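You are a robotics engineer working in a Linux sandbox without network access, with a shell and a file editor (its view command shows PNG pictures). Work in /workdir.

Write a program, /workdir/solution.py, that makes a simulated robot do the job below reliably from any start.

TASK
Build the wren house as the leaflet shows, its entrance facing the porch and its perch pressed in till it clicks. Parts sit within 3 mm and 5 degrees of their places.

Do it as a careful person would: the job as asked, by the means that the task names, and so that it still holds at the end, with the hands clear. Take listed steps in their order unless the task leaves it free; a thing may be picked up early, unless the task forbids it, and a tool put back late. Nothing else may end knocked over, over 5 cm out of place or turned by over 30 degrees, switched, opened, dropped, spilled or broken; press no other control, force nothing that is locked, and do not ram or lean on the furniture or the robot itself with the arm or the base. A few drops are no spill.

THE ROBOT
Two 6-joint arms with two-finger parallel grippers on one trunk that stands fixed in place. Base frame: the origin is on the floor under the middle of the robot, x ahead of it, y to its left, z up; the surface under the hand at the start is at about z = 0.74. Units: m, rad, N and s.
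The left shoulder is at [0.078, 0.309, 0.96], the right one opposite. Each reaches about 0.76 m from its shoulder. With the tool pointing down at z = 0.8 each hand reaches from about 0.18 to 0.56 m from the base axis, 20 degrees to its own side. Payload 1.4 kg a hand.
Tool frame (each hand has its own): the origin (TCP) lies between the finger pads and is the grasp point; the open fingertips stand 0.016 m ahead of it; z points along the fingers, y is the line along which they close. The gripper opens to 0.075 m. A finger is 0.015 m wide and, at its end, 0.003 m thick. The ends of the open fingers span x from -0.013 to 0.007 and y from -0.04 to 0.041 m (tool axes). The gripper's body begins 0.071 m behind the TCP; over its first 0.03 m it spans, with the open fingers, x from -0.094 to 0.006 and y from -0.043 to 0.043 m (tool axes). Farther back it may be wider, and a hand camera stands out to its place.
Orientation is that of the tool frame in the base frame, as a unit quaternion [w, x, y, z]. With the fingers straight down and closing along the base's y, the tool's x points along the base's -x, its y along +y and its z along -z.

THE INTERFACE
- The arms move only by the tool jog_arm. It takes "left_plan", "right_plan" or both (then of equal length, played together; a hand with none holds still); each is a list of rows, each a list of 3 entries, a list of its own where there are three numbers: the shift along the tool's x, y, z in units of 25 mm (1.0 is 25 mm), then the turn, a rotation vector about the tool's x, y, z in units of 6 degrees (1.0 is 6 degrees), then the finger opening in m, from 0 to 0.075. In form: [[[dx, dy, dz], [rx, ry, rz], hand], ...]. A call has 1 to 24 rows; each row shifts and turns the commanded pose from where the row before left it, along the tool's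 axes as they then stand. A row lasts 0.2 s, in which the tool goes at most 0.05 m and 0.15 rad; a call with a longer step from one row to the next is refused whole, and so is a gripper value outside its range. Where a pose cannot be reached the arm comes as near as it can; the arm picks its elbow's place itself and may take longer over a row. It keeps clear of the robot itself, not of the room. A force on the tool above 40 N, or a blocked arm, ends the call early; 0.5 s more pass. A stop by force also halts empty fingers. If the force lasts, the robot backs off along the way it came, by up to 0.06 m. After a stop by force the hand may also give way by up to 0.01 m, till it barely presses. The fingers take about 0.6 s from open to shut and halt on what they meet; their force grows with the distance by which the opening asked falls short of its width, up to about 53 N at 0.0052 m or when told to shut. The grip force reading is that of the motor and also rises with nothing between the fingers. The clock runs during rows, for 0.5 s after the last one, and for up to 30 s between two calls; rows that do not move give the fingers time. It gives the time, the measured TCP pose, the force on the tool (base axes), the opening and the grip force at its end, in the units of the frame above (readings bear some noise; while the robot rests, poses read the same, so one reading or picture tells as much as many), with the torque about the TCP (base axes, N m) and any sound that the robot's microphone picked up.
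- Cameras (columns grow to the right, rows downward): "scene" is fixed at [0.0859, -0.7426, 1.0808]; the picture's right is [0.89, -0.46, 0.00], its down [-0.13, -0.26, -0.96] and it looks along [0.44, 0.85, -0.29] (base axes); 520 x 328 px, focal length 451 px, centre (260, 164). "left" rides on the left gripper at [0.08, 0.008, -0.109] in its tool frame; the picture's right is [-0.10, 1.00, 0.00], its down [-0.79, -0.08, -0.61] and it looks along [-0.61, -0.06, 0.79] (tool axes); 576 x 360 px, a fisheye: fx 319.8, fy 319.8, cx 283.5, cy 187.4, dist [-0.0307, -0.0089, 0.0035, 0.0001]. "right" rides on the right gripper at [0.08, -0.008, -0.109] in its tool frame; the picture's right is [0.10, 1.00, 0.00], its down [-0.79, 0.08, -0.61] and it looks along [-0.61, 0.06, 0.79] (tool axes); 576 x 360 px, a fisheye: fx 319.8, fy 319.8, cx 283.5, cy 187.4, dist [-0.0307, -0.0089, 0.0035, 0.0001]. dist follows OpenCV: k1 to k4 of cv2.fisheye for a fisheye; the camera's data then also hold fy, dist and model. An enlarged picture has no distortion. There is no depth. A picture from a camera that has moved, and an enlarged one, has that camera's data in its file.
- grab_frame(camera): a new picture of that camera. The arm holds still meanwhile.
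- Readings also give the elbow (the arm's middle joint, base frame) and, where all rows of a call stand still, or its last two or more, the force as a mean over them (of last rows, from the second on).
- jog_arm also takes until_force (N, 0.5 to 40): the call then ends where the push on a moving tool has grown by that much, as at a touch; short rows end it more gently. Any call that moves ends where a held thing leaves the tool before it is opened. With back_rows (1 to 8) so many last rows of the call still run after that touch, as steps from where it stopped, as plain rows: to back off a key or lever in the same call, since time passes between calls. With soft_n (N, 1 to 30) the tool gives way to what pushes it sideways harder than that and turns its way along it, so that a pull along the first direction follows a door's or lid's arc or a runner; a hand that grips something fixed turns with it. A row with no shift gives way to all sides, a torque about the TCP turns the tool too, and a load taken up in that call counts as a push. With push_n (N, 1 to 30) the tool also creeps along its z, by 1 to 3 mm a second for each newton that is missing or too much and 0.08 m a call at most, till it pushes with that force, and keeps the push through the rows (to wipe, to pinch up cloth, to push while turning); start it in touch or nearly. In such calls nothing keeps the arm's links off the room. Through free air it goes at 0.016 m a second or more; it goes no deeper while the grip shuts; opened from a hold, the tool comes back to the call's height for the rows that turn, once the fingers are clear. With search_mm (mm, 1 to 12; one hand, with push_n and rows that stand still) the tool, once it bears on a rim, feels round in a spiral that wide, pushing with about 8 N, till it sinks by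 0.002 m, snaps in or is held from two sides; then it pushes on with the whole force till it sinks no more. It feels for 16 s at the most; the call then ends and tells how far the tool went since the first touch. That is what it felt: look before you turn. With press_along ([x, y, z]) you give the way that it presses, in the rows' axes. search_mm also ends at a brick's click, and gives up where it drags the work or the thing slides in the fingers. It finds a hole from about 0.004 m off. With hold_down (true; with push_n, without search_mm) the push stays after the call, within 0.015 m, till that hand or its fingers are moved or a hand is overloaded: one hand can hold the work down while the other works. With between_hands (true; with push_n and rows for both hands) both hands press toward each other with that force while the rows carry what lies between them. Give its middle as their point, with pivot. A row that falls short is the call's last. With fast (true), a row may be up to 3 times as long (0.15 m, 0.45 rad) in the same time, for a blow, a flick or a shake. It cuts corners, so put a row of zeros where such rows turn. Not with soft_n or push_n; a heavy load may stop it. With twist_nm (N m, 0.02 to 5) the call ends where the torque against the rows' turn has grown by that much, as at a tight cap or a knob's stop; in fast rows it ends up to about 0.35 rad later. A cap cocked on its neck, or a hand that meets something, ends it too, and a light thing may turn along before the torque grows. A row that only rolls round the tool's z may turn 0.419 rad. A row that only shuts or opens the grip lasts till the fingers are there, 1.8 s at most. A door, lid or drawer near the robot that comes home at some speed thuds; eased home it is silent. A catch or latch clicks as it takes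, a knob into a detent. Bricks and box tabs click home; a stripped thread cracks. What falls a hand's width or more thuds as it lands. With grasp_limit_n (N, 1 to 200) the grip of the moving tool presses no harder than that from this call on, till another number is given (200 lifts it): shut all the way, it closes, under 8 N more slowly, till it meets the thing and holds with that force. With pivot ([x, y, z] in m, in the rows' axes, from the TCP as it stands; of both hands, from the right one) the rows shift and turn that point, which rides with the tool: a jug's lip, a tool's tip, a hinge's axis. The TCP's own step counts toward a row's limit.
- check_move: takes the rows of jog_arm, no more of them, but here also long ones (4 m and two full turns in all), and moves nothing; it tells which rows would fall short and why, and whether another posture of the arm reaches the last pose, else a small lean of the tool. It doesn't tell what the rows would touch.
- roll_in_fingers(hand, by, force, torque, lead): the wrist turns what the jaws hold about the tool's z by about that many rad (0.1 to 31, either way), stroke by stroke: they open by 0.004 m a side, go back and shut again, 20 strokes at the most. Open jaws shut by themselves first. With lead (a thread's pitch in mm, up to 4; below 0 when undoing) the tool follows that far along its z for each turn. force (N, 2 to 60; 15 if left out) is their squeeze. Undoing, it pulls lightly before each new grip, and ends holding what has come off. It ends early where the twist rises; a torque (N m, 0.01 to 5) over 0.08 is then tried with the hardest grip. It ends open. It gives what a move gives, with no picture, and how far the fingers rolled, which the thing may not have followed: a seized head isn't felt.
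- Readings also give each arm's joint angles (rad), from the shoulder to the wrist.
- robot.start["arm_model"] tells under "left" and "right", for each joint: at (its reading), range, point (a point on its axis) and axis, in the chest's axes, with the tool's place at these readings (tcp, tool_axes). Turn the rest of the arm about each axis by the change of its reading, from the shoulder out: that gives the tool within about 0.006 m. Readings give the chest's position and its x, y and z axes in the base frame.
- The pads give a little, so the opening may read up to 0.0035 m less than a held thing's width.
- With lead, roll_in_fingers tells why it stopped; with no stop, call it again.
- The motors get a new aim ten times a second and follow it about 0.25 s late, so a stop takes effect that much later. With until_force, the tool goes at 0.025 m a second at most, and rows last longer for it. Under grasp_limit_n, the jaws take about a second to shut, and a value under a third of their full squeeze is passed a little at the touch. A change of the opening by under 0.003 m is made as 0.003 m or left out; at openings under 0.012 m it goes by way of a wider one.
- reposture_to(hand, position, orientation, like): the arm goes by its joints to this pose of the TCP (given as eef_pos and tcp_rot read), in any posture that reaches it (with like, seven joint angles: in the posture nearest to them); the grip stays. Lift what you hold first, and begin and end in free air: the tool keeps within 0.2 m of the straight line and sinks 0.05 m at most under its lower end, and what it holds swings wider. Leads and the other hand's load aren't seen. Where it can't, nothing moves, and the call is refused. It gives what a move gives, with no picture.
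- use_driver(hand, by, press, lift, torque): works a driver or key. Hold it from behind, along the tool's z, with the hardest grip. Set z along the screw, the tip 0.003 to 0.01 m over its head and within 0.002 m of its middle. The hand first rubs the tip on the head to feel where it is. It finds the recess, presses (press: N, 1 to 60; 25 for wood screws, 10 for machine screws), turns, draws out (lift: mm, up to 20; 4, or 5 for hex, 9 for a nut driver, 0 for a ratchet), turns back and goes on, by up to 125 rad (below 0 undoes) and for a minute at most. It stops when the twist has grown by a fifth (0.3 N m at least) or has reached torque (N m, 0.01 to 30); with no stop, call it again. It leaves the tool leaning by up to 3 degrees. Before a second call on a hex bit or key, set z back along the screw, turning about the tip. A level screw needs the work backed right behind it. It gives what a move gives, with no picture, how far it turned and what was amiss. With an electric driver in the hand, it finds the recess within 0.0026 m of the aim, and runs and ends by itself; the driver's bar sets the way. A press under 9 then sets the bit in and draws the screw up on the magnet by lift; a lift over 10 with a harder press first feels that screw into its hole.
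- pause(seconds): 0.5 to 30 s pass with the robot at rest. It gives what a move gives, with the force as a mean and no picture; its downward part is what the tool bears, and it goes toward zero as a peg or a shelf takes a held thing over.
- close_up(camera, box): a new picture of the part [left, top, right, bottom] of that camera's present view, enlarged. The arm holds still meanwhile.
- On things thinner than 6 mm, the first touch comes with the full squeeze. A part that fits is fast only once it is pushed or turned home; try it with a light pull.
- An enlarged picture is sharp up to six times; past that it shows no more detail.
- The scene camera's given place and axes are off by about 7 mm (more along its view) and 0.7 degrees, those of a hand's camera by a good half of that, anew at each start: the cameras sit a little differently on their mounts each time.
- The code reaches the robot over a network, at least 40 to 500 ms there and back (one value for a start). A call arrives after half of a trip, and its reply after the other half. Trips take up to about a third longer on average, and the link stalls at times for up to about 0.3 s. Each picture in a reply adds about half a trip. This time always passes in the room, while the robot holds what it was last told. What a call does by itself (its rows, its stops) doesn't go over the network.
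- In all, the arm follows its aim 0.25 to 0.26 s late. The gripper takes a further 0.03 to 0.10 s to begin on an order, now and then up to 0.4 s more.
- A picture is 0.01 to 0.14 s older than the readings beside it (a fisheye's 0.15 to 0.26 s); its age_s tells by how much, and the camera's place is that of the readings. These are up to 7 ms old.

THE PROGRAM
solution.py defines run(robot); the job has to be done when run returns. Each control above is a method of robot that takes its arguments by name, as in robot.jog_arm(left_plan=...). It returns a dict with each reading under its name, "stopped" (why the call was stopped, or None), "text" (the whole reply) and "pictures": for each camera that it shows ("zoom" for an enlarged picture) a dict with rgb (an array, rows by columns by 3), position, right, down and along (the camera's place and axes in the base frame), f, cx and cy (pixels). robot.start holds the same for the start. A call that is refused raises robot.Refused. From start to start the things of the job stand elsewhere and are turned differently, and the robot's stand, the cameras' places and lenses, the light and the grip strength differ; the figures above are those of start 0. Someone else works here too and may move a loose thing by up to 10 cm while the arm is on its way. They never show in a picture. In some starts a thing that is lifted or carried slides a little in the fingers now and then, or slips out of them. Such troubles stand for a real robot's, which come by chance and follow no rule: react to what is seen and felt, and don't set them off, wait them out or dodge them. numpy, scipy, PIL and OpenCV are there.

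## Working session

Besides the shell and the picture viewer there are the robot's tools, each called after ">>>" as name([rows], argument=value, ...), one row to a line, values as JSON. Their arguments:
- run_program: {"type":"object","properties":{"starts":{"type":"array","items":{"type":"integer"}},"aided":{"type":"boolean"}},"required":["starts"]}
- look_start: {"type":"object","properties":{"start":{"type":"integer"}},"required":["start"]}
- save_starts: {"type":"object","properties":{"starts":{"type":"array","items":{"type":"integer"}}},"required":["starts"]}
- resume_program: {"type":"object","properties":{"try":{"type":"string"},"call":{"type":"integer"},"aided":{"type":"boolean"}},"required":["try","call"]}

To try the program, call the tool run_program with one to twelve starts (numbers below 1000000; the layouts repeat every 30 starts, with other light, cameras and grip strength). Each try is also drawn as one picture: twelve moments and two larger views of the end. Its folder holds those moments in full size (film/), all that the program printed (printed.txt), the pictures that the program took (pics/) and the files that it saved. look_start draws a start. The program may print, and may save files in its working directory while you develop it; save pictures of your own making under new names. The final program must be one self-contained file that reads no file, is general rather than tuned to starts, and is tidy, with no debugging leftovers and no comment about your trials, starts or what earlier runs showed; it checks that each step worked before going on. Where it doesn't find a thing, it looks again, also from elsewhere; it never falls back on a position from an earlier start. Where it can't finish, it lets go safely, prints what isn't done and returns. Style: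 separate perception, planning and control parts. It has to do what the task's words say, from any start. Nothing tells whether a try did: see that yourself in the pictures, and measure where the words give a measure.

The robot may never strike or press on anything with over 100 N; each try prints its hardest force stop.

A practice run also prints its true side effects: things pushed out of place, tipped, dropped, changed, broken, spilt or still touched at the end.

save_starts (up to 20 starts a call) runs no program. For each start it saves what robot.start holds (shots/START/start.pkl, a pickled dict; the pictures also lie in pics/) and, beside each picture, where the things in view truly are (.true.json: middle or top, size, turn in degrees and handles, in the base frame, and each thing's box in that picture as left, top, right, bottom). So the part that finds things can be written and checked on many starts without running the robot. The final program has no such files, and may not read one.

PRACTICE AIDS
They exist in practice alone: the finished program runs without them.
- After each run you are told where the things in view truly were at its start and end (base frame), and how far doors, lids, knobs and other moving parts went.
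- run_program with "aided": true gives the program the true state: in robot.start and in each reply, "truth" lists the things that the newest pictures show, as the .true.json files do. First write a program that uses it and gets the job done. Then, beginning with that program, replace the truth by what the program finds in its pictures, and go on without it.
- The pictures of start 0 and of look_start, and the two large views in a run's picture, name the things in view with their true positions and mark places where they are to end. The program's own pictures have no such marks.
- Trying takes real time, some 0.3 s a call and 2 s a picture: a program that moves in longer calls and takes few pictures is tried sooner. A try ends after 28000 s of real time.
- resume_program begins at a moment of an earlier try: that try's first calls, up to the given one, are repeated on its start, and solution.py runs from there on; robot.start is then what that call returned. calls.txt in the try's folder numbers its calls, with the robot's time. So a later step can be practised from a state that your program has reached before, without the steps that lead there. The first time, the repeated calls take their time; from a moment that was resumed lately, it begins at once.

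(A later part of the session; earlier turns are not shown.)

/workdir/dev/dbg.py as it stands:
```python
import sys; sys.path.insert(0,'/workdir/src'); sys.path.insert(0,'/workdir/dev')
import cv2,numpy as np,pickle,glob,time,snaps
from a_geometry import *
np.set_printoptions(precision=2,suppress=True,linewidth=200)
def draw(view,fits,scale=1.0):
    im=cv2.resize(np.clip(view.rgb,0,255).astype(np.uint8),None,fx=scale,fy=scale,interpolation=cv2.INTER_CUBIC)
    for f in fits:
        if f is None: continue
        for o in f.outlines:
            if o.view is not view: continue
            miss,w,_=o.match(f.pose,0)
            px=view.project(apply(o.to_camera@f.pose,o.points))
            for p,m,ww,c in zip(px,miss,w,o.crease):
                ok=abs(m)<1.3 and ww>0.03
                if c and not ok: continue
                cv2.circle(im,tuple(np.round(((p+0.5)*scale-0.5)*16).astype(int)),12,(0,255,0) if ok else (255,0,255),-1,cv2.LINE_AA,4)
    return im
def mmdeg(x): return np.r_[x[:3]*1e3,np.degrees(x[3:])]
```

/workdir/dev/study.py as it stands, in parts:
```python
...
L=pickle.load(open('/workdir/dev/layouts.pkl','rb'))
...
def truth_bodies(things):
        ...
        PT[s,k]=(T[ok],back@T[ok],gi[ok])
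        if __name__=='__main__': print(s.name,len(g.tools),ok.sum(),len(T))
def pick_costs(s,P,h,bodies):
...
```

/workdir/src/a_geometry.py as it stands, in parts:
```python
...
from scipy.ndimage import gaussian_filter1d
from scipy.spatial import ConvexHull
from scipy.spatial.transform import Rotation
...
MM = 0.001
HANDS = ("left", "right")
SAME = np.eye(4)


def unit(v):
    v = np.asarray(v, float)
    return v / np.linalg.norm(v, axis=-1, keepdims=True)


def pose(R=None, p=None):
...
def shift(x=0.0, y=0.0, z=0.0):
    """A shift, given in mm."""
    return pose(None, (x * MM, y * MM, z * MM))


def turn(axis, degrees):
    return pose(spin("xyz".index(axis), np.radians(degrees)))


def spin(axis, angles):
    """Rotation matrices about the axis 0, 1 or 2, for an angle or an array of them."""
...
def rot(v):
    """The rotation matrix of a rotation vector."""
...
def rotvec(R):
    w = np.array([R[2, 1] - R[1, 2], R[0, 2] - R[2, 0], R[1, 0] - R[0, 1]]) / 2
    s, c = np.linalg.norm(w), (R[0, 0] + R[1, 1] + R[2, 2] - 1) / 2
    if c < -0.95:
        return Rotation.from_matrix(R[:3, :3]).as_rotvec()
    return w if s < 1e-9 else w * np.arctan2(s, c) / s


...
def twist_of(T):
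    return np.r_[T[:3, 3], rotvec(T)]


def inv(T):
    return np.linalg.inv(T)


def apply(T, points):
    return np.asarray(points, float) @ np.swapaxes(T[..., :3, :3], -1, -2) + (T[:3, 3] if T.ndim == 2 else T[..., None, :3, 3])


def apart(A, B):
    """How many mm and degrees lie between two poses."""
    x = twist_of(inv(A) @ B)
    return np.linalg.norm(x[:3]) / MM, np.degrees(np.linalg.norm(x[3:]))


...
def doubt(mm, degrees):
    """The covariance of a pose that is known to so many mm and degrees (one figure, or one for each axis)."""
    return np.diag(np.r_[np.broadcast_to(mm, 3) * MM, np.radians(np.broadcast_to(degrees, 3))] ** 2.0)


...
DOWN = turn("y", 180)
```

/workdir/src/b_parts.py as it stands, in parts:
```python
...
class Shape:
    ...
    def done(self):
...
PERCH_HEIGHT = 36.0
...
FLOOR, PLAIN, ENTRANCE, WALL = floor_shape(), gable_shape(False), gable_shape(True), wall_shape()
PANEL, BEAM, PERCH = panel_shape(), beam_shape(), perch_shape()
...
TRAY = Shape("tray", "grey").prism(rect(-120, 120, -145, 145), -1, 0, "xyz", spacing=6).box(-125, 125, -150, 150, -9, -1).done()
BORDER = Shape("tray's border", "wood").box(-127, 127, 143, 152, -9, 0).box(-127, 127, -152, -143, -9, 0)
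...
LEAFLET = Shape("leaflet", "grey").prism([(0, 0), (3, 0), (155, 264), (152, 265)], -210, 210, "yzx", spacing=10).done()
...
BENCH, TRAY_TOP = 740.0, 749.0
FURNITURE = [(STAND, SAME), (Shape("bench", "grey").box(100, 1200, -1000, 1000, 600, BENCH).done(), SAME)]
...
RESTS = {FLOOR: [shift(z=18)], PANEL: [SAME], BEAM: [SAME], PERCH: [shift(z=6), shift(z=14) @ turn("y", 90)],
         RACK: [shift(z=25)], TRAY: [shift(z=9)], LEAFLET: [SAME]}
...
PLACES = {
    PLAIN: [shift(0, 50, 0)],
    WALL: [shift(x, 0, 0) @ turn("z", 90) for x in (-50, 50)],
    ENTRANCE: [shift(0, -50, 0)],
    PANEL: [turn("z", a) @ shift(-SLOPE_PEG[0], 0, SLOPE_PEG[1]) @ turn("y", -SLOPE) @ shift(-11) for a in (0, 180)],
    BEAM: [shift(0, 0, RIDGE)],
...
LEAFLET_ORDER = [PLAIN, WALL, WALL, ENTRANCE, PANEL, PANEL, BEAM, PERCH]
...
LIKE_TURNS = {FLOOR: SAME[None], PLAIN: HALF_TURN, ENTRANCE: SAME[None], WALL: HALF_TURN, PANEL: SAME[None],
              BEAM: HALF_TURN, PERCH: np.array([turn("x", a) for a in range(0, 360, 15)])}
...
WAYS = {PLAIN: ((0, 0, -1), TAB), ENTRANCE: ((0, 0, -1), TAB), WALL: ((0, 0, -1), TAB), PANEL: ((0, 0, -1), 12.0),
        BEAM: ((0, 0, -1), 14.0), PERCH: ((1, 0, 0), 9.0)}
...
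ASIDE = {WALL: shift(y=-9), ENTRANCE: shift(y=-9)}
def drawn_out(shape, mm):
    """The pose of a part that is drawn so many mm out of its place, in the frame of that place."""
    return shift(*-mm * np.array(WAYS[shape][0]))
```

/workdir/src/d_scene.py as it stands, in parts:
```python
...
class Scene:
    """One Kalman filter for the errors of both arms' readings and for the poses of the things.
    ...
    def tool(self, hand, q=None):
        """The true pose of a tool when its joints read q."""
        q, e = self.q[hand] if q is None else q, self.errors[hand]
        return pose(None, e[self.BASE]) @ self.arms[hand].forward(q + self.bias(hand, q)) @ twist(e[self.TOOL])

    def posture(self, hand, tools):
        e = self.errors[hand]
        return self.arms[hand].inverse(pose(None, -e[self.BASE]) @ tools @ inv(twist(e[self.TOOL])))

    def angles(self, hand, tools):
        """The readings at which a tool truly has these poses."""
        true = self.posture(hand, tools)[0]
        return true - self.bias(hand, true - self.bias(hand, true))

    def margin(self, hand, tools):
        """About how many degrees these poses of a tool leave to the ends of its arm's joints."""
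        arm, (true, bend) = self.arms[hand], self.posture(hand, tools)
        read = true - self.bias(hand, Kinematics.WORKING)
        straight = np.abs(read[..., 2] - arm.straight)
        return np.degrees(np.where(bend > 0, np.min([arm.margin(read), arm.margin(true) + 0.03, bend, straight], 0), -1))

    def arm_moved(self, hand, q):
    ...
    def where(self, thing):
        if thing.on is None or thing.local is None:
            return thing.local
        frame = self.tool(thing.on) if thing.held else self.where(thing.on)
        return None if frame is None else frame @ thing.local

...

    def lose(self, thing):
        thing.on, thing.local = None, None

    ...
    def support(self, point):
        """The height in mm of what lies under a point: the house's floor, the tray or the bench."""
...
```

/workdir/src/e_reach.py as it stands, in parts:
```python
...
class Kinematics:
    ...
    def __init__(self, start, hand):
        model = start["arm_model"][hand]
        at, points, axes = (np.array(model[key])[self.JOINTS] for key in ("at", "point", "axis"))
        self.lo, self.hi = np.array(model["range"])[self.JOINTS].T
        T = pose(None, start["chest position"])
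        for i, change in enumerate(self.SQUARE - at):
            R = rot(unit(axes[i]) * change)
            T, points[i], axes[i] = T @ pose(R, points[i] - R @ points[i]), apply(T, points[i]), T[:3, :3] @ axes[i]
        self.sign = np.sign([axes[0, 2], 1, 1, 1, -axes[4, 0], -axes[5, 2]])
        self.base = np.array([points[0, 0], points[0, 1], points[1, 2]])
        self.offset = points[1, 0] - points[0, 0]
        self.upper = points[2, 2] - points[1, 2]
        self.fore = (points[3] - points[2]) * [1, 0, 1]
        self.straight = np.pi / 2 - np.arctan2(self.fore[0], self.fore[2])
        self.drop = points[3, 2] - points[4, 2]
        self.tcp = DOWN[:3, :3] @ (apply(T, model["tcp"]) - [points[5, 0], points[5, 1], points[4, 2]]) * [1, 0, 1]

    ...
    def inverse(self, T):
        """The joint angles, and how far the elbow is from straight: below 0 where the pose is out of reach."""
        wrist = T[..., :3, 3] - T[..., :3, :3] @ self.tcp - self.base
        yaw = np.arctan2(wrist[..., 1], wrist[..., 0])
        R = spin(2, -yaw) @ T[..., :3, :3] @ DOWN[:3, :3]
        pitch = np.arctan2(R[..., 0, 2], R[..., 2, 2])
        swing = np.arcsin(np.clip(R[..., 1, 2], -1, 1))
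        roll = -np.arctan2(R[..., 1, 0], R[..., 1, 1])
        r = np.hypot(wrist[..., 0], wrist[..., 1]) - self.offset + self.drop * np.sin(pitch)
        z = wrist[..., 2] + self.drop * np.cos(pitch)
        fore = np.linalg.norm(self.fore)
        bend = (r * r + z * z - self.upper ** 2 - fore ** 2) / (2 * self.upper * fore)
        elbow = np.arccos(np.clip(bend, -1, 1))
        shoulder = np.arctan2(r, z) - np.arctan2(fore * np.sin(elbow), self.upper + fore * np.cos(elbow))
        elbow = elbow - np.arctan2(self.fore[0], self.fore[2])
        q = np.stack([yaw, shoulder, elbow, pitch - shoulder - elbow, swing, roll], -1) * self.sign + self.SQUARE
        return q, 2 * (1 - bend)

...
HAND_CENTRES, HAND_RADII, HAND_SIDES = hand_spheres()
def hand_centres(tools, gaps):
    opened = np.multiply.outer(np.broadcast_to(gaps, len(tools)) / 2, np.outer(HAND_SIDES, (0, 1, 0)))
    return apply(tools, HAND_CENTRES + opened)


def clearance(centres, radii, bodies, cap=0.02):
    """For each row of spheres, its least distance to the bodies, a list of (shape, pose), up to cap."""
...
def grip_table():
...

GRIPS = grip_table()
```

```bash
cd /workdir/src; python - <<'E'
s=open('d_scene.py').read()
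s=s.replace('''        straight = np.abs(read[..., 2] - arm.straight)
        return np.degrees(np.where(bend > 0, np.min([arm.margin(read), arm.margin(true) + 0.03, bend, straight], 0), -1))
''','''        return np.degrees(np.min([arm.margin(read), arm.margin(true) + 0.03, bend], axis=0))
''')
s=s.replace('''    def lose(self, thing):''','''    def attach(self, part, place):
        part.on, part.local = self.house, place

    def lose(self, thing):''')
open('d_scene.py','w').write(s)
s=open('e_reach.py').read()
s=s.replace('''        self.straight = np.pi / 2 - np.arctan2(self.fore[0], self.fore[2])
''','')
s=s.replace('''GRIPS = grip_table()''','''def finished_house(*but):
    """(shape, pose) of the floor and of all that goes on it but for these shapes, in the floor's frame."""
    return [(FLOOR, SAME)] + [(shape, place) for shape in PLACES if shape not in but for place in PLACES[shape]]


def backing_poses():
    """Tool poses, in the floor's frame, with the shut fingers just behind the plain gable, opposite the perch."""
    tools = np.array([shift(0, 57, PERCH_HEIGHT) @ turn("z", swing) @ turn("x", 90 + slant) @ turn("z", roll) @ shift(z=-16)
                      for swing in (-50, -25, 0, 25, 50) for slant in (20, 32, 44, 56) for roll in range(0, 360, 30)])
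    back = shift(y=5) @ tools
    ground = [(FURNITURE[1][0], shift(-500, 0, -BENCH - 18))]
    return tools[clearance(hand_centres(back, 0.0), HAND_RADII, finished_house() + ground) > 0]


GRIPS, BACKINGS = grip_table(), backing_poses()''')
open('e_reach.py','w').write(s)
s=open('a_geometry.py').read()
s=s.replace("from scipy.spatial import ConvexHull","from scipy.sparse.csgraph import dijkstra\nfrom scipy.spatial import ConvexHull")
s=s.replace('''HANDS = ("left", "right")
''','''HANDS = ("left", "right")
OTHER = {"left": "right", "right": "left"}
''')
open('a_geometry.py','w').write(s)
E
cat > f_plan.py <<'E'
from d_scene import *

# ======================================================================================================================
# Planning: sites, grips and routes
# ======================================================================================================================

HOVER = 16.0
LIFT = shift(z=22)
PARKING = {"left": shift(270, 420, 1030) @ DOWN, "right": shift(270, -420, 1030) @ DOWN}
HAND_MARKS = np.array([(0, 0, 16), (80, 0, -110), (-90, 45, -80), (-90, -45, -80)]) * MM


class Setback(Exception):
    """A step cannot be planned, or did not work out."""


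class Grip:
    """A hand, its tool's pose in the frame of the thing that it takes, the width held and the opening before."""

    def __init__(self, hand, shape, turned, index):
        grips = GRIPS[shape]
        self.hand, self.tool = hand, LIKE_TURNS[shape][turned] @ grips.tools[index]
        self.width, self.opening = grips.widths[index], grips.openings[index]


def travel(A, B):
    """How far the hand's farthest point moves between tool poses."""
    return np.linalg.norm(apply(A, HAND_MARKS) - apply(B, HAND_MARKS), axis=-1).max(-1)


def cheapest(costs):
    """The indices of the finite costs, the cheapest first."""
    order = np.argsort(costs, axis=None)[:np.isfinite(costs).sum()]
    return zip(*np.unravel_index(order, costs.shape))


def shortest_way(nodes, weights, free):
    """The shortest chain from nodes[0] to nodes[1] whose links are all free, or None. Links are tested as needed."""
    lengths, passed = np.linalg.norm((nodes[:, None] - nodes) * weights, axis=2) + 0.04, set()
    for _ in range(500):
        before, chain = dijkstra(lengths, indices=1, return_predecessors=True)[1], [0]
        if before[0] < 0:
            break
        while chain[-1] != 1:
            chain.append(before[chain[-1]])
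        for link in zip(chain, chain[1:]):
            if link not in passed and not free(*nodes[list(link)]):
                lengths[link] = lengths[link[::-1]] = np.inf
                break
            passed.add(link)
        else:
            return nodes[chain]
    return None


def flat_poses(rows, height):
    """Level poses at a height in mm, from rows of x, y and heading."""
    rows = np.atleast_2d(rows)
    T = np.tile(shift(z=height), (len(rows), 1, 1))
    T[:, :3, :3], T[:, :2, 3] = spin(2, rows[:, 2]), rows[:, :2]
    return T


def place_poses(shape, places):
    """In the floor's frame, each way for a part to sit in these places, and its pose when it hovers before them."""
    seats = np.array([place @ like for place in places for like in LIKE_TURNS[shape]])
    return seats, ASIDE.get(shape, SAME) @ seats @ drawn_out(shape, WAYS[shape][1] + HOVER)


def let_go(widths):
    """The opening that lets go of a thing of that width."""
    return np.minimum(widths + 14 * MM, 0.075)


class Planner:
    """Plans from what the scene holds. Costs grow near the joints' ends and are infinite for what cannot be done."""

    ROUTE_ROOM = 0.016

    def __init__(self, scene):
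        self.scene, self.random = scene, np.random.default_rng(0)

    # ---- reach and room

    def strain(self, hand, *stages):
        margin = np.min([self.scene.margin(hand, tools) for tools in stages], axis=0)
        return np.where(margin > 3, 4 / np.maximum(margin, 3), np.inf)

    def spheres(self, hand, tools, gaps):
        links, radii = self.scene.arms[hand].spheres(self.scene.posture(hand, tools)[0])
        return np.concatenate([links[:, 2:], hand_centres(tools, gaps)], axis=1), np.r_[radii[2:], HAND_RADII]

    def room(self, hand, tools, gaps, bodies, load=None, other=None):
        """The least distance of an arm and its load from the bodies, the furniture and the other arm's spheres."""
        bodies = bodies + FURNITURE
        centres, radii = self.spheres(hand, tools, gaps)
        least = clearance(centres, radii, bodies)
        if load is not None:
            carried = tools @ load.local
            skin = apply(carried, load.shape.skin)
            small = np.vstack([apply(T, shape.skin) for shape, T in bodies if shape not in (TRAY, LEAFLET)])
            least = np.min([least, clearance(skin, 0, bodies), clearance(apply(inv(carried), small), 0, [(load.shape, SAME)])], axis=0)
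            centres, radii = np.concatenate([centres, skin], axis=1), np.r_[radii, np.zeros(skin.shape[1])]
        if other is not None:
            points, sizes = other
            near = ((centres.min(1) < points.max(0) + 0.12) & (centres.max(1) > points.min(0) - 0.12)).all(1)
            for row in np.flatnonzero(near):
                least[row] = min(least[row], (cdist(centres[row], points) - radii[:, None] - sizes).min())
        return least

    def other_arm(self, hand, tool=None):
        """The spheres of the arm that is not this hand's, as it stands or with its tool at that pose."""
        other = OTHER[hand]
        centres, radii = self.spheres(other, (self.scene.tool(other) if tool is None else tool)[None], self.scene.gap[other])
        return centres[0], radii

    def rate(self, hand, tools, hovers, gaps, bodies, other=None):
        """The costs of working at these tool poses, coming from those, with the fingers so far open."""
        costs = self.strain(hand, tools, hovers)
        rows = np.isfinite(costs)
        gaps = np.broadcast_to(gaps, costs.shape)[rows]
        room = np.minimum(*(self.room(hand, T[rows], gaps, bodies, other=other) for T in (shift(z=1.5) @ tools, hovers)))
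        costs[rows] += np.where(room > 0, 1 - np.minimum(room / 0.006, 1), np.inf)
        return costs

    # ---- ways for an arm

    def route(self, hand, goal):
        """Joint readings between which an arm can go straight, from where it is to a pose of its tool."""
        scene, load = self.scene, self.scene.load(hand)
        if scene.margin(hand, goal) < 1:
            raise Setback("the pose is out of reach")
        bodies, other = scene.bodies(*filter(None, [load])), self.other_arm(hand)
        ends = np.array([scene.q[hand], scene.angles(hand, goal)])
        end_tools = scene.tool(hand, ends)
        end_room = self.room(hand, end_tools, scene.gap[hand], bodies, load, other)

        def clear(q):
            tools = scene.tool(hand, q)
            need = (end_room - 0.0015 + 0.12 * travel(tools[:, None], end_tools)).min(1)
            return self.room(hand, tools, scene.gap[hand], bodies, load, other) >= np.minimum(need, self.ROUTE_ROOM)

        def free(a, b):
            way = travel(*(scene.tool(hand, np.linspace(a, b, 9))[k] for k in (slice(8), slice(1, 9)))).sum()
            q = np.linspace(a, b, 3 + int(way / 0.01))
            return clear(q[::4]).all() and clear(q).all()

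        if free(*ends):
            return ends
        line = scene.tool(hand, np.linspace(*ends, 5))
        for spread in (0.04, 0.08, 0.14):
            scatter = self.random.normal(size=(400, 6)) * spread * [1, 1, 1, 3, 3, 5] + [0, 0, spread, 0, 0, 0]
            tools = [shift(z=z) @ T for z in (30, 60, 100, 150) for T in line]
            tools += [pose(rot(x[3:]) @ T[:3, :3], T[:3, 3] + x[:3]) for x, T in zip(scatter, self.random.choice(line, 400))]
            q = scene.angles(hand, np.array(tools)[scene.margin(hand, np.array(tools)) > 3])
            way = shortest_way(np.vstack([ends, q[clear(q)][:70]]), [0.4, 0.35, 0.3, 0.2, 0.2, 0.1], free)
            if way is not None:
                return way
        raise Setback("there is no free route")

    def way_out(self, hand, tool, gap, ways=None, load=None):
        """The end of the best short straight way from a tool pose in a tight spot into the open."""
        bodies, lengths = self.scene.bodies(*filter(None, [load])), np.arange(0, 76, 4) * MM
        ways = [(0, 0, 1), -tool[:3, 2], unit((0, 0, 1) - tool[:3, 2])] if ways is None else ways
        options = []
        for way in ways:
            tools = np.array([pose(None, np.multiply(way, length)) @ tool for length in lengths])
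            room = self.room(hand, tools, gap, bodies, load)
            good = (self.scene.margin(hand, tools) > 2) & ((room > min(room[0] - 0.001, 0)) | (load is not None))
            good[0] = True
            count = np.logical_and.accumulate(good).sum()
            options += zip(room[:count] - 0.03 * lengths[:count], tools)
        return max(options, key=lambda option: option[0])[1]

    def viewpoints(self, hand, point, distance):
        """Tool poses at which a hand's camera has a point before it, the handiest first."""
        scene = self.scene
        eye = scene.mounts[hand]
        aim = pose(None, -apply(eye, distance * unit((0, -0.2, 1))))
        tools = np.array([pose(None, point) @ turn("z", heading) @ DOWN @ turn("y", tilt) @ aim
                          for heading in range(0, 360, 20) for tilt in (-40, -25, -10, 5, 20)])
        load = scene.load(hand)
        bodies = scene.bodies(*filter(None, [load]))
        costs = self.strain(hand, tools) + 3 * travel(tools, scene.tool(hand))
        costs[self.room(hand, tools, scene.gap[hand], bodies, load) < self.ROUTE_ROOM] = np.inf
        chosen = []
        for k, in cheapest(costs):
            if all(travel(tools[k], T) > 0.12 for T in chosen):
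                chosen.append(tools[k])
        return chosen

    # ---- taking and placing

    def free_places(self, shape):
        taken = [part.local[:3, 3] for part in self.scene.parts if part.on is self.scene.house and part.shape is shape]
        return [place for place in PLACES[shape] if not any(np.allclose(place[:3, 3], spot) for spot in taken)]

    def picking(self, hand, shape, T, bodies):
        """For each like turn and grip, the cost of taking a part that lies at T."""
        grips = GRIPS[shape]
        tools = T @ LIKE_TURNS[shape][:, None] @ grips.tools
        return self.rate(hand, tools, LIFT @ tools, grips.openings, bodies) + grips.costs

    def placing(self, hand, part, tools, widths):
        """The seats that are free for a part; for each of them and each of these grips, the cost of putting it in."""
        house, (seats, hovers) = self.scene.where(self.scene.house), place_poses(part.shape, self.free_places(part.shape))
        return seats, self.rate(hand, house @ seats[:, None] @ tools, house @ hovers[:, None] @ tools, let_go(widths),
                                self.scene.bodies(part))

    def seat(self, part):
        """The best seat, in the floor's frame, for a part as it is held, or None."""
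        seats, costs = self.placing(part.on, part, inv(part.local)[None], self.scene.gap[part.on])
        return seats[np.argmin(costs)] if np.isfinite(costs).any() else None

    def grip(self, part):
        """The best grip on a part: one that can put it in, else one that can lay it down for such a grip."""
        shape, grips = part.shape, GRIPS[part.shape]
        take = np.array([self.picking(hand, shape, self.scene.where(part), self.scene.bodies(part)) for hand in HANDS])
        put = np.array([self.placing(hand, part, grips.tools, grips.widths)[1].min(0) for hand in HANDS])
        for arm, turned, index in cheapest(take + put[:, None]):
            return Grip(HANDS[arm], shape, turned, index)
        for arm, turned, index in list(cheapest(take))[:12]:
            if self.stopover(part, HANDS[arm], grips.tools[index], grips.widths[index]) is not None:
                return Grip(HANDS[arm], shape, turned, index)
        raise Setback(f"no grip on the {shape.name} leads to its place")

    def open_spots(self, shape, rest, margin, bodies, step, degrees):
        """Poses in which a shape would lie, as rest does, on the bench or the tray with a margin all round."""
        scene = self.scene
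        corners = np.vstack([apply(scene.where(thing), np.vstack(thing.shape.corners)) for thing in (scene.rack, scene.tray)])
        lo, hi = corners.min(0), corners.max(0)
        grid = np.mgrid[lo[0]:hi[0]:step, lo[1]:hi[1]:step, 0:6.28:np.radians(degrees)].reshape(3, -1).T
        spots = flat_poses(grid, 0) @ rest
        spots[:, 2, 3] += [(BENCH if shape is FLOOR else scene.support(p)) * MM for p in spots[:, :3, 3]]
        edges = ConvexHull(corners[:, :2]).equations
        skin = apply(spots, shape.skin[::2])
        inside = (skin[..., :2] @ edges[:, :2].T + edges[:, 2]).max((1, 2)) < (0.03 if shape is FLOOR else -margin)
        spots, skin = spots[inside], skin[inside]
        if shape is not FLOOR:
            rim = clearance(skin, 0, [body for body in bodies if body[0] is BORDER], margin) >= margin / 2
            spots, skin, bodies = spots[rim], skin[rim], [body for body in bodies if body[0] not in (TRAY, BORDER)]
        return spots[clearance(skin, 0, bodies, margin) >= margin]

    def stopover(self, part, hand, tool, width):
        """Where a part that a hand holds with that grip is best laid down to be taken anew, or None."""
        shape, grips, bodies = part.shape, GRIPS[part.shape], self.scene.bodies(part)
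        rest, likes = RESTS[shape][1 if shape in (PLAIN, ENTRANCE, WALL) else 0], LIKE_TURNS[shape]
        spots = self.open_spots(shape, rest, 0.025, bodies, 0.035, 30)

        def strains(arm, tools, gaps):
            tools = likes[:, None] @ tools
            low = (hand_centres((rest @ tools).reshape(-1, 4, 4), np.tile(gaps, len(likes)))[..., 2] - HAND_RADII).min(1)
            above = low.reshape(tools.shape[:2]) > -0.001
            costs = np.full((len(spots),) + above.shape, np.inf)
            costs[:, above] = self.strain(arm, spots[:, None] @ tools[above], LIFT @ spots[:, None] @ tools[above])
            return costs

        put = {arm: self.placing(arm, part, grips.tools, grips.widths)[1].min(0) for arm in HANDS}
        onward = np.min([(strains(arm, grips.tools, grips.openings) + grips.costs + put[arm]).min((1, 2)) for arm in HANDS], axis=0)
        onward += 2 * np.linalg.norm(spots[:, :3, 3] - self.scene.where(part)[:3, 3], axis=1)
        for k, turned in list(cheapest(strains(hand, tool[None], [let_go(width)])[..., 0] + onward[:, None]))[:30]:
            T = spots[k] @ likes[turned]
            if (np.isfinite(self.rate(hand, (T @ tool)[None], (LIFT @ T @ tool)[None], let_go(width), bodies)).all()
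                    and any(np.isfinite(self.picking(arm, shape, spots[k], bodies) + put[arm]).any() for arm in HANDS)):
                return T
        return None

    def backing(self, hand, tool):
        """In the floor's frame, the best pose for the other hand to back the house while this one is at tool."""
        house = self.scene.where(self.scene.house)
        costs = self.rate(OTHER[hand], house @ shift(y=5) @ BACKINGS, house @ shift(y=25) @ BACKINGS, 0.0,
                          self.scene.bodies(), self.other_arm(OTHER[hand], tool))
        if not np.isfinite(costs).any():
            raise Setback("the other hand cannot back the house")
        return BACKINGS[np.argmin(costs + 1 + BACKINGS[:, 1, 2])]

    # ---- the house's site

    def site_costs(self, sites):
        """For each pose of the floor, the cost of all the steps that are left."""
        scene, total = self.scene, np.zeros(len(sites))
        fixed = [(LEAFLET, scene.where(scene.leaflet))] * (scene.leaflet.local is not None) + FURNITURE[:1]

        def strains(hand, tools, hovers):
            costs = self.strain(hand, sites[:, None] @ tools, sites[:, None] @ hovers)
            rows = np.isfinite(costs)
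            marks = apply((sites[:, None] @ tools)[rows], np.array([(82, 0, -112), (-44, 0, -166), (-75, 0, -83)]) * MM)
            costs[rows] += np.where(clearance(marks, np.array([28, 50, 48]) * MM, fixed) > 0, 0, np.inf)
            return costs

        for shape in PLACES:
            grips, later = GRIPS[shape], LEAFLET_ORDER[LEAFLET_ORDER.index(shape):]
            loose = [part for part in scene.parts if part.shape is shape and part.on is not scene.house]
            gone = [part for part in scene.parts if part.shape not in later]
            takes = {hand: [np.zeros(len(grips.costs)) if part.local is None else
                            self.picking(hand, shape, scene.where(part), scene.bodies(part, scene.house, *gone)).min(0)
                            for part in loose] for hand in HANDS}
            table = []
            for place in self.free_places(shape):
                tools, hovers = ((T[:, None] @ grips.tools).reshape(-1, 4, 4) for T in place_poses(shape, [place]))
                index = np.arange(len(tools)) % len(grips.tools)
                built = [body for body in finished_house(*later[later.count(shape):]) if body[1] is not place]
                keep = clearance(hand_centres(tools, let_go(grips.widths[index])), HAND_RADII, built) > 0
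                keep &= (hand_centres(tools, 0.0)[..., 2] - HAND_RADII).min(1) > -0.018
                row = []
                for hand in HANDS:
                    put = strains(hand, tools[keep], hovers[keep])
                    if shape is PERCH:
                        put += strains(OTHER[hand], BACKINGS, shift(y=25) @ BACKINGS).min(1, keepdims=True)
                    detour = np.inf if shape in (PLAIN, ENTRANCE, WALL) else 3 + grips.costs
                    row.append([(put + np.minimum(take, detour)[index[keep]]).min(1) for take in takes[hand]])
                table.append(np.min(row, axis=0))
            if table:
                total += np.min([sum(costs[k] for costs, k in zip(table, order)) for order in permutations(range(len(loose)))], axis=0)
        return total

    def sites(self):
        """Poses for the floor from which the house can be built, the best first; None stands for staying put."""
        scene = self.scene
        now, bodies = scene.where(scene.house), scene.bodies(scene.house)
        sites = self.open_spots(FLOOR, RESTS[FLOOR][0], 0.018, bodies, 0.025, 15)
        sites = sites[clearance(apply(sites, (0, 0, 0.1))[:, :1], 0.12, FURNITURE[:1]) > 0]
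        moves = [0.6 + apart(now, site)[0] / 400 + apart(now, site)[1] / 300 for site in sites]
        costs = self.site_costs(np.concatenate([now[None], sites])) + np.r_[0, moves]
        return [sites[k - 1] if k else None for k, in cheapest(costs)]

    def slide(self, site):
        """A grip on the floor, and poses along which it slides the floor toward a site: all the way, if one can."""
        scene = self.scene
        now, bodies, grips = scene.where(scene.house), scene.bodies(scene.house), GRIPS[FLOOR]
        start, change = np.r_[now[:2, 3], np.arctan2(now[1, 0], now[0, 0])], rotvec(inv(now) @ site)[2]
        ends = np.array([start, np.r_[site[:2, 3], start[2] + change]])

        def room(rows):
            return clearance(apply(flat_poses(rows, BENCH + 18), FLOOR.skin), 0, bodies)

        def steps(a, b):
            return np.linspace(a, b, 2 + int(np.linalg.norm((b - a) * [1, 1, 0.12]) / 0.008))

        def free(a, b):
            rows = steps(a, b)
            return (room(rows) >= np.minimum(0.01, room(start) - 0.001 + 0.1 * np.linalg.norm((rows - start) * [1, 1, 0.1], axis=1))).all()

        rows = start + self.random.random((300, 1)) * (ends[1] - start) + self.random.normal(size=(300, 3)) * [0.03, 0.04, 0.3]
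        way = shortest_way(np.vstack([ends, rows[room(rows) > 0.012][:60]]), [1, 1, 0.1], free)
        if way is None:
            raise Setback("there is no free way for the floor")
        path = flat_poses(np.vstack([steps(a, b)[1:] for a, b in zip(way, way[1:])]), BENCH + 18)
        options = []
        for hand in HANDS:
            standing = [body for body in scene.bodies() if body[0] is not FLOOR]
            take = self.picking(hand, FLOOR, now, standing)[0]
            tools = path[:, None] @ grips.tools
            along = np.maximum.accumulate(self.rate(hand, tools, LIFT @ tools, grips.openings, bodies))
            for index in np.flatnonzero(np.isfinite(take + along[0])):
                count = np.isfinite(along[:, index]).sum()
                options.append((-count, take[index] + along[count - 1, index], hand, index))
        if not options:
            raise Setback("no hand can take the floor")
        count, _, hand, index = min(options)
        return Grip(hand, FLOOR, 0, index), path[:-count]
E
sed -i 's/^import cv2$/from itertools import permutations\n\nimport cv2/; s/^from scipy.spatial import ConvexHull$/from scipy.spatial import ConvexHull\nfrom scipy.spatial.distance import cdist/' a_geometry.py
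cd ../dev; cat > t_plan.py <<'E'
from dbg import *
from f_plan import *
import study
def scene_of(lay):
    sc=Scene(study.K,{h:pose(np.array([[-0.1*s,1,0],[-0.79,-0.08*s,-0.61],[-0.61,-0.06*s,0.79]]).T,(0.08,0.008*s,-0.109)) for h,s in zip(HANDS,(1,-1))})
    B=study.truth_bodies(study.L[lay]); f=lambda sh:[T for s,T in B if s is sh]
    for th in (sc.house,sc.rack,sc.tray,sc.leaflet,sc.parts[6],sc.parts[7]): th.local=f(th.shape)[0]
    sc.parts[4].local,sc.parts[5].local=f(PANEL)
    for h in HANDS: sc.q[h]=sc.angles(h,PARKING[h]); sc.gap[h]=0.075
    return sc
def go(sc,pl,h,T,log):
    t=time.time(); w=pl.route(h,T); sc.q[h]=w[-1]; log.append('%d'%(len(w)-1)+('(%.0fs)'%(time.time()-t) if time.time()-t>1.5 else ''))
def setq(sc,h,T): sc.q[h]=sc.angles(h,T)
def dry(lay):
    t0=time.time(); sc=scene_of(lay); pl=Planner(sc); log=[]
    try:
        sites=pl.sites(); site=sites[0]; log.append('sites %d %.0fs'%(len(sites),time.time()-t0))
        for _ in range(4):
            if site is None or max(apart(site,sc.house.local))<1: break
            g,path=pl.slide(site); log.append('slide %s%d'%(g.hand[0],len(path))); sc.house.local=path[-1]
        H=sc.house.local; log.append('(%d,%d,%d)'%(H[0,3]*1e3,H[1,3]*1e3,np.degrees(np.arctan2(H[1,0],H[0,0]))))
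        for shape in LEAFLET_ORDER:
            part=next(p for p in sc.parts if p.shape is shape and p.on is not sc.house); log.append('|'+shape.name[:3])
            for _ in range(3):
                g=pl.grip(part); h=g.hand; log[-1]+=':'+h[0]; setq(sc,OTHER[h],PARKING[OTHER[h]])
                T=sc.where(part)@g.tool; sc.gap[h]=g.opening; go(sc,pl,h,pl.way_out(h,T,g.opening),log); setq(sc,h,T); sc.gap[h]=g.width
                sc.put(part,h,sc.where(part),doubt(1,1)); setq(sc,h,pl.way_out(h,T,g.width,[(0,0,1)],part))
                seat=pl.seat(part)
                if seat is None:
                    Z=pl.stopover(part,h,inv(part.local),g.width); log.append('stop'); T=Z@inv(part.local); go(sc,pl,h,LIFT@T,log); setq(sc,h,T); sc.put(part,None,Z,doubt(1,1))
                else:
                    T=H@seat@inv(part.local); go(sc,pl,h,H@ASIDE.get(shape,SAME)@seat@drawn_out(shape,WAYS[shape][1]+HOVER)@inv(part.local),log)
                    if shape is PERCH:
                        o=OTHER[h]; sc.gap[o]=0; b=pl.backing(h,T); log.append('back'); go(sc,pl,o,H@shift(y=25)@b,log)
                    setq(sc,h,T); sc.attach(part,seat)
                sc.gap[h]=let_go(g.width); setq(sc,h,pl.way_out(h,T,sc.gap[h]))
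                if seat is not None: break
    except Setback as e: log.append('FAIL '+str(e))
    print(lay,' '.join(log),'%.0fs'%(time.time()-t0),flush=True)
if __name__=='__main__':
    print(len(BACKINGS))
    for lay in [int(a) for a in sys.argv[1:]] or range(30): dry(lay)
E
timeout 550 python t_plan.py 0 1 2
```

```text
77
0 sites 203 1s slide l30 (382,97,30) |pla:l FAIL there is no free route 3s
1 sites 166 1s slide r36 (296,4,-15) |pla:l 1 1 |wal:l 2 4(2s) |wal:l 2 4(2s) |ent:l 2 3(3s) |roo:r 1 3 |roo:r 2 2 |rid:r 2 2 |per:r 2 2 back 1 10s
2 sites 231 1s (360,69,31) |pla:l 1 1 |wal:l 1 3(2s) |wal:l 2 3 |ent:l 1 3(3s) |roo:r 1 2 |roo:r 2 stop 1:l 2 3 |rid:l 2 2 |per:r 2 1 back 1 8s
```

```bash
cd /workdir/dev; export OMP_NUM_THREADS=1 OPENBLAS_NUM_THREADS=1; (timeout 550 python t_plan.py $(seq 3 16) > /tmp/p1.txt 2>&1 &) ; timeout 550 python t_plan.py $(seq 17 29) > /tmp/p2.txt 2>&1; sleep 15; cat /tmp/p1.txt /tmp/p2.txt
```

```text
77
3 sites 51 1s slide l22 (416,36,149) |pla:l 1 2 |wal:l 1 1 |wal:l 1 1 |ent:l 2 1 |roo:r 1 3(2s) |roo:r 2 1 |rid:r 1 2 |per:r 2 stop 2:l 3(3s) 4(5s) back 1 12s
4 sites 139 1s slide l8 (376,79,165) |pla:l 1 1 |wal:l 1 2 |wal:l 1 2 |ent:l 1 2 |roo:r 1 3 |roo:r 2 2 |rid:l 2 2 |per FAIL no grip on the perch leads to its place 3s
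5 sites 153 1s slide l28 (292,152,45) |pla:l 1 1 |wal:l 1 4(3s) |wal:l 2 3 |ent:l 1 2 |roo:l 2 2 |roo:l 1 2 |rid:l 2 2 |per:r 1 2 FAIL the other hand cannot back the house 6s
6 sites 52 1s slide l17 (410,114,45) |pla:l 1 2 |wal:l 1 2 |wal:l 2 2 |ent:l 2 2 |roo:r 1 2 |roo FAIL no grip on the roof panel leads to its place 4s
7 sites 226 1s slide l26 (373,101,119) |pla:l 1 1 |wal:l 1 2 |wal:l 2 3(2s) |ent:l 2 2 |roo:r 1 2 |roo:r 1 4(2s) |rid:l 2 2 |per:l 3 stop 1:l 3 3 back 3 10s
8 sites 158 1s slide r44 (348,-13,0) |pla:l FAIL there is no free route 2s
9 sites 163 1s slide l15 (303,-41,15) |pla:l 1 1 |wal:l 1 3 |wal:l 2 3 |ent:l 2 3(2s) |roo:r 1 2 |roo:r 2 stop 2:r 2 2 |rid:r 2 2 |per:r 2 stop 1:r 2 2 back 2 8s
10 sites 142 1s (455,209,26) |pla:l 1 2 |wal:l 1 3 |wal:l 2 4 |ent:l FAIL there is no free route 4s
11 sites 249 1s slide l22 (355,-3,-15) |pla:l FAIL there is no free route 2s
12 sites 70 1s slide l8 (389,-11,-15) |pla:l FAIL there is no free route 2s
13 sites 240 1s (294,101,50) |pla:l 1 1 |wal:l 1 3 |wal:l 1 3 |ent:l 1 2 |roo:l 2 3 |roo:r 1 2 |rid:l 2 2 |per:r 1 2 back 2 6s
14 sites 222 1s slide l46 (388,89,44) |pla:l FAIL there is no free route 2s
15 sites 290 1s slide l12 (388,111,45) |pla:l 1 3 |wal:l 1 3(2s) |wal:l 2 3 |ent:l 1 3(2s) |roo:l 2 2 |roo:r 1 stop 1:l 2 3 |rid:l 2 2 |per FAIL no grip on the perch leads to its place 8s
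16 sites 241 1s slide l15 (417,154,59) |pla:l 1 1 |wal:l 2 3 |wal:l 2 3 |ent:l 1 3(3s) |roo:r 1 2 |roo:r 1 stop 2:l 1 3(2s) |rid:l 2 2 |per:r 1 stop 1:r 2 3 back 2 10s
77
17 sites 135 1s slide l14 (285,106,45) |pla:l 1 3 |wal:l 1 3(2s) |wal:l 2 3 |ent:l 1 3 |roo:r 1 2 |roo:r 2 stop 2:l 1 2 |rid:l 2 2 |per:r 1 1 FAIL the other hand cannot back the house 7s
18 sites 150 1s slide r25 (362,-30,0) |pla:l FAIL there is no free route 2s
19 sites 213 1s (392,100,37) |pla:l 1 1 |wal:l 1 3(3s) |wal:l 2 4 |ent:l 1 3(2s) |roo:r 1 2 |roo:r 2 stop 1:l 2 2 |rid:l 2 2 |per:r 1 2 back 1 9s
20 sites 195 1s (302,4,147) |pla:l 1 2 |wal:l 1 2 |wal:l 1 2 |ent:l 1 2 |roo:r 1 3 |roo:r 2 1 |rid:r 2 2 |per:r 2 stop 1:l 1 2(3s) back 1 7s
21 sites 182 1s slide l25 (377,98,45) |pla:l FAIL there is no free route 2s
22 sites 91 1s (438,181,19) |pla:l 1 2 |wal:l 1 3 |wal:l 2 3 |ent:l 2 4(2s) |roo:r 1 3 |roo:r 2 stop 2:l 2 2 |rid:l 2 3 |per:r 1 2 back 1 8s
23 sites 197 1s slide l17 (385,100,45) |pla:l 2 1 |wal:l 1 4 |wal:l 2 3 |ent:l 1 2 |roo:r 1 2 |roo:r 2 stop 1:l 2 3 |rid:l 3 2 |per:r 1 2 back 1 5s
24 sites 142 1s slide l23 (357,32,149) |pla:l 1 2 |wal:l 1 2 |wal:l 1 1 |ent:l 1 1 |roo:r 1 3(2s) |roo:r 2 1 |rid:r 1 2 |per:r 2 stop 1:l 1 3(4s) back 1 9s
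25 sites 253 1s slide l12 (292,130,44) |pla:l 1 1 |wal:l 1 4(2s) |wal:l 2 3 |ent:l 1 2 |roo:r 1 2 |roo:l 1 2 |rid:l 2 2 |per FAIL no grip on the perch leads to its place 5s
26 sites 308 1s (336,105,36) |pla:l 1 1 |wal:l 1 4(2s) |wal:l 2 3 |ent:l 1 3 |roo:r 1 2 |roo:l 1 2 |rid:r 1 2 |per:r 2 stop 1:r 2 2 back 2 7s
27 sites 161 1s slide l27 (384,35,105) |pla:l FAIL there is no free route 2s
28 sites 291 1s slide l32 (365,139,119) |pla:l 1 1 |wal:l 1 2 |wal:l 1 1 |ent:l 1 1 |roo:r 1 2 |roo:r 1 stop 1:l 1 2 |rid:r 1 3 |per:r 2 stop 1:l 2 2(4s) back 2 8s
29 sites 190 1s slide l15 (325,-26,0) |pla:l FAIL there is no free route 2s
```

```bash
cd /workdir/dev; cat > t_p2.py <<'E'
from t_plan import *
for lay in (0,8):
    sc=scene_of(lay); pl=Planner(sc); sc.house.local=pl.sites()[0]; part=sc.parts[3]; g=pl.grip(part); h=g.hand
    T=sc.where(part)@g.tool; sc.gap[h]=g.opening; Hv=pl.way_out(h,T,g.opening)
    print(lay,'grip',mmdeg(twist_of(g.tool)),'hover',(Hv[:3,3]-T[:3,3])*1e3,pl.room(h,np.array([T,Hv]),g.opening,sc.bodies()),sc.margin(h,np.array([T,Hv])),np.degrees(sc.angles(h,T)))
for lay,H in ((5,shift(292,152,758)@turn('z',45)),(17,shift(285,106,758)@turn('z',45))):
    sc=scene_of(lay); pl=Planner(sc); sc.house.local=H
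    for p in sc.parts[:7]: sc.attach(p,pl.free_places(p.shape)[0])
    T=H@shift(y=5)@BACKINGS; st=pl.strain('left',T,H@shift(y=25)@BACKINGS); ok=np.isfinite(st)
    print(lay,st[ok]); 
    for b in sc.bodies(): print('   ',b[0].name,pl.room('left',shift(z=1.5)@T[ok],0.0,[b])*1e3) if b[0] in (RACK,LEAFLET) else 0
for lay in (4,15,25):
    sc=scene_of(lay); pl=Planner(sc); P=sc.parts[7].local
    print(lay,'block in perch frame',mmdeg(twist_of(inv(P)@sc.where(sc.things[-2]))),'heading',np.degrees(np.arctan2(P[1,0],P[0,0])))
    for h in HANDS: print(h,pl.strain(h,P@GRIPS[PERCH].tools),pl.room(h,shift(z=1.5)@P@GRIPS[PERCH].tools,0.026,[b for b in sc.bodies() if b[0] is BLOCK])*1e3)
E
python t_p2.py
```

```text
0 grip [-42.   0.  88.   0. 180.   0.] hover [0. 0. 0.] [0.01 0.01] [14.99 14.99] [ -5.79  55.16  49.97  73.12  90.03 -91.79]
8 grip [  42.   -0.   88. -180.    0.    0.] hover [0. 0. 0.] [0.01 0.01] [14.78 14.78] [ 0.95 55.41 49.5  73.33 89.97 90.95]
5 [0.36 0.12 0.22 0.52 0.31 0.24 0.22 0.45 0.3  0.25 0.52]
    rack [-14.18 -13.31 -29.28 -32.27 -12.67 -11.73 -18.9   -7.13  11.89  -3.09  -6.33]
    leaflet [-14.18  11.69 -29.28 -32.27 -12.67   6.55 -18.9   -7.13  11.89  -3.09  -6.33]
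17 [0.18 0.49 0.73 0.51 0.97 0.52 1.11]
    rack [-13.31 -29.28  -8.42 -18.9    4.89  -3.09 -67.39]
    leaflet [ 11.69 -29.28  -3.68 -18.9    4.89  -3.09 -67.39]
4 block in perch frame [ -12.33   33.09   -6.      0.      0.   -157.  ] heading 67.0
left [ inf  inf  inf  inf  inf  inf  inf  inf  inf 0.19  inf  inf  inf] [-22.68 -29.92 -35.32 -42.78 -48.15 -10.08  -5.65  -6.84  -6.94  -5.84  -5.43  -6.9   -7.79]
right [0.23 0.21 0.2  0.17 0.14 0.25 0.21 0.15 0.11  inf  inf  inf 0.34] [ -6.86  -6.72  -6.65  -6.62 -14.1   -6.63  -5.65  -6.84  -6.94  -5.84  -5.43  -6.9   -7.79]
15 block in perch frame [-31.66  34.72  -6.     0.     0.   134.  ] heading 142.0
left [inf inf inf inf inf inf inf inf inf inf inf inf inf] [ -7.01  -8.06  -6.93  -5.08 -14.1   -3.81  -3.04  -2.25  -1.84  -2.09  -2.35  -3.56  -3.45]
right [0.11 0.13 0.16 0.24 0.43  inf  inf  inf  inf 0.43 0.21 0.13 0.09] [ -7.01  -8.06  -6.93  -5.08 -14.1   -3.81  -3.04  -2.25  -1.84  -2.09  -2.35  -3.56  -3.45]
25 block in perch frame [-15.06  33.92  -6.     0.     0.   169.  ] heading 101.0
left [ inf  inf  inf  inf  inf  inf  inf  inf  inf 0.06 0.31  inf  inf] [ -4.19  -4.22  -4.24  -4.23 -14.1   -4.09  -4.02  -4.97  -4.94  -4.44  -4.29  -4.43  -4.49]
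right [0.11 0.1  0.09 0.08 0.09 0.66 0.18 0.14 0.13  inf 0.28 0.14 0.14] [ -4.19  -4.22  -4.24  -4.23 -14.1   -4.09  -4.02  -4.97  -4.94  -4.44  -4.29  -4.43  -4.49]
```

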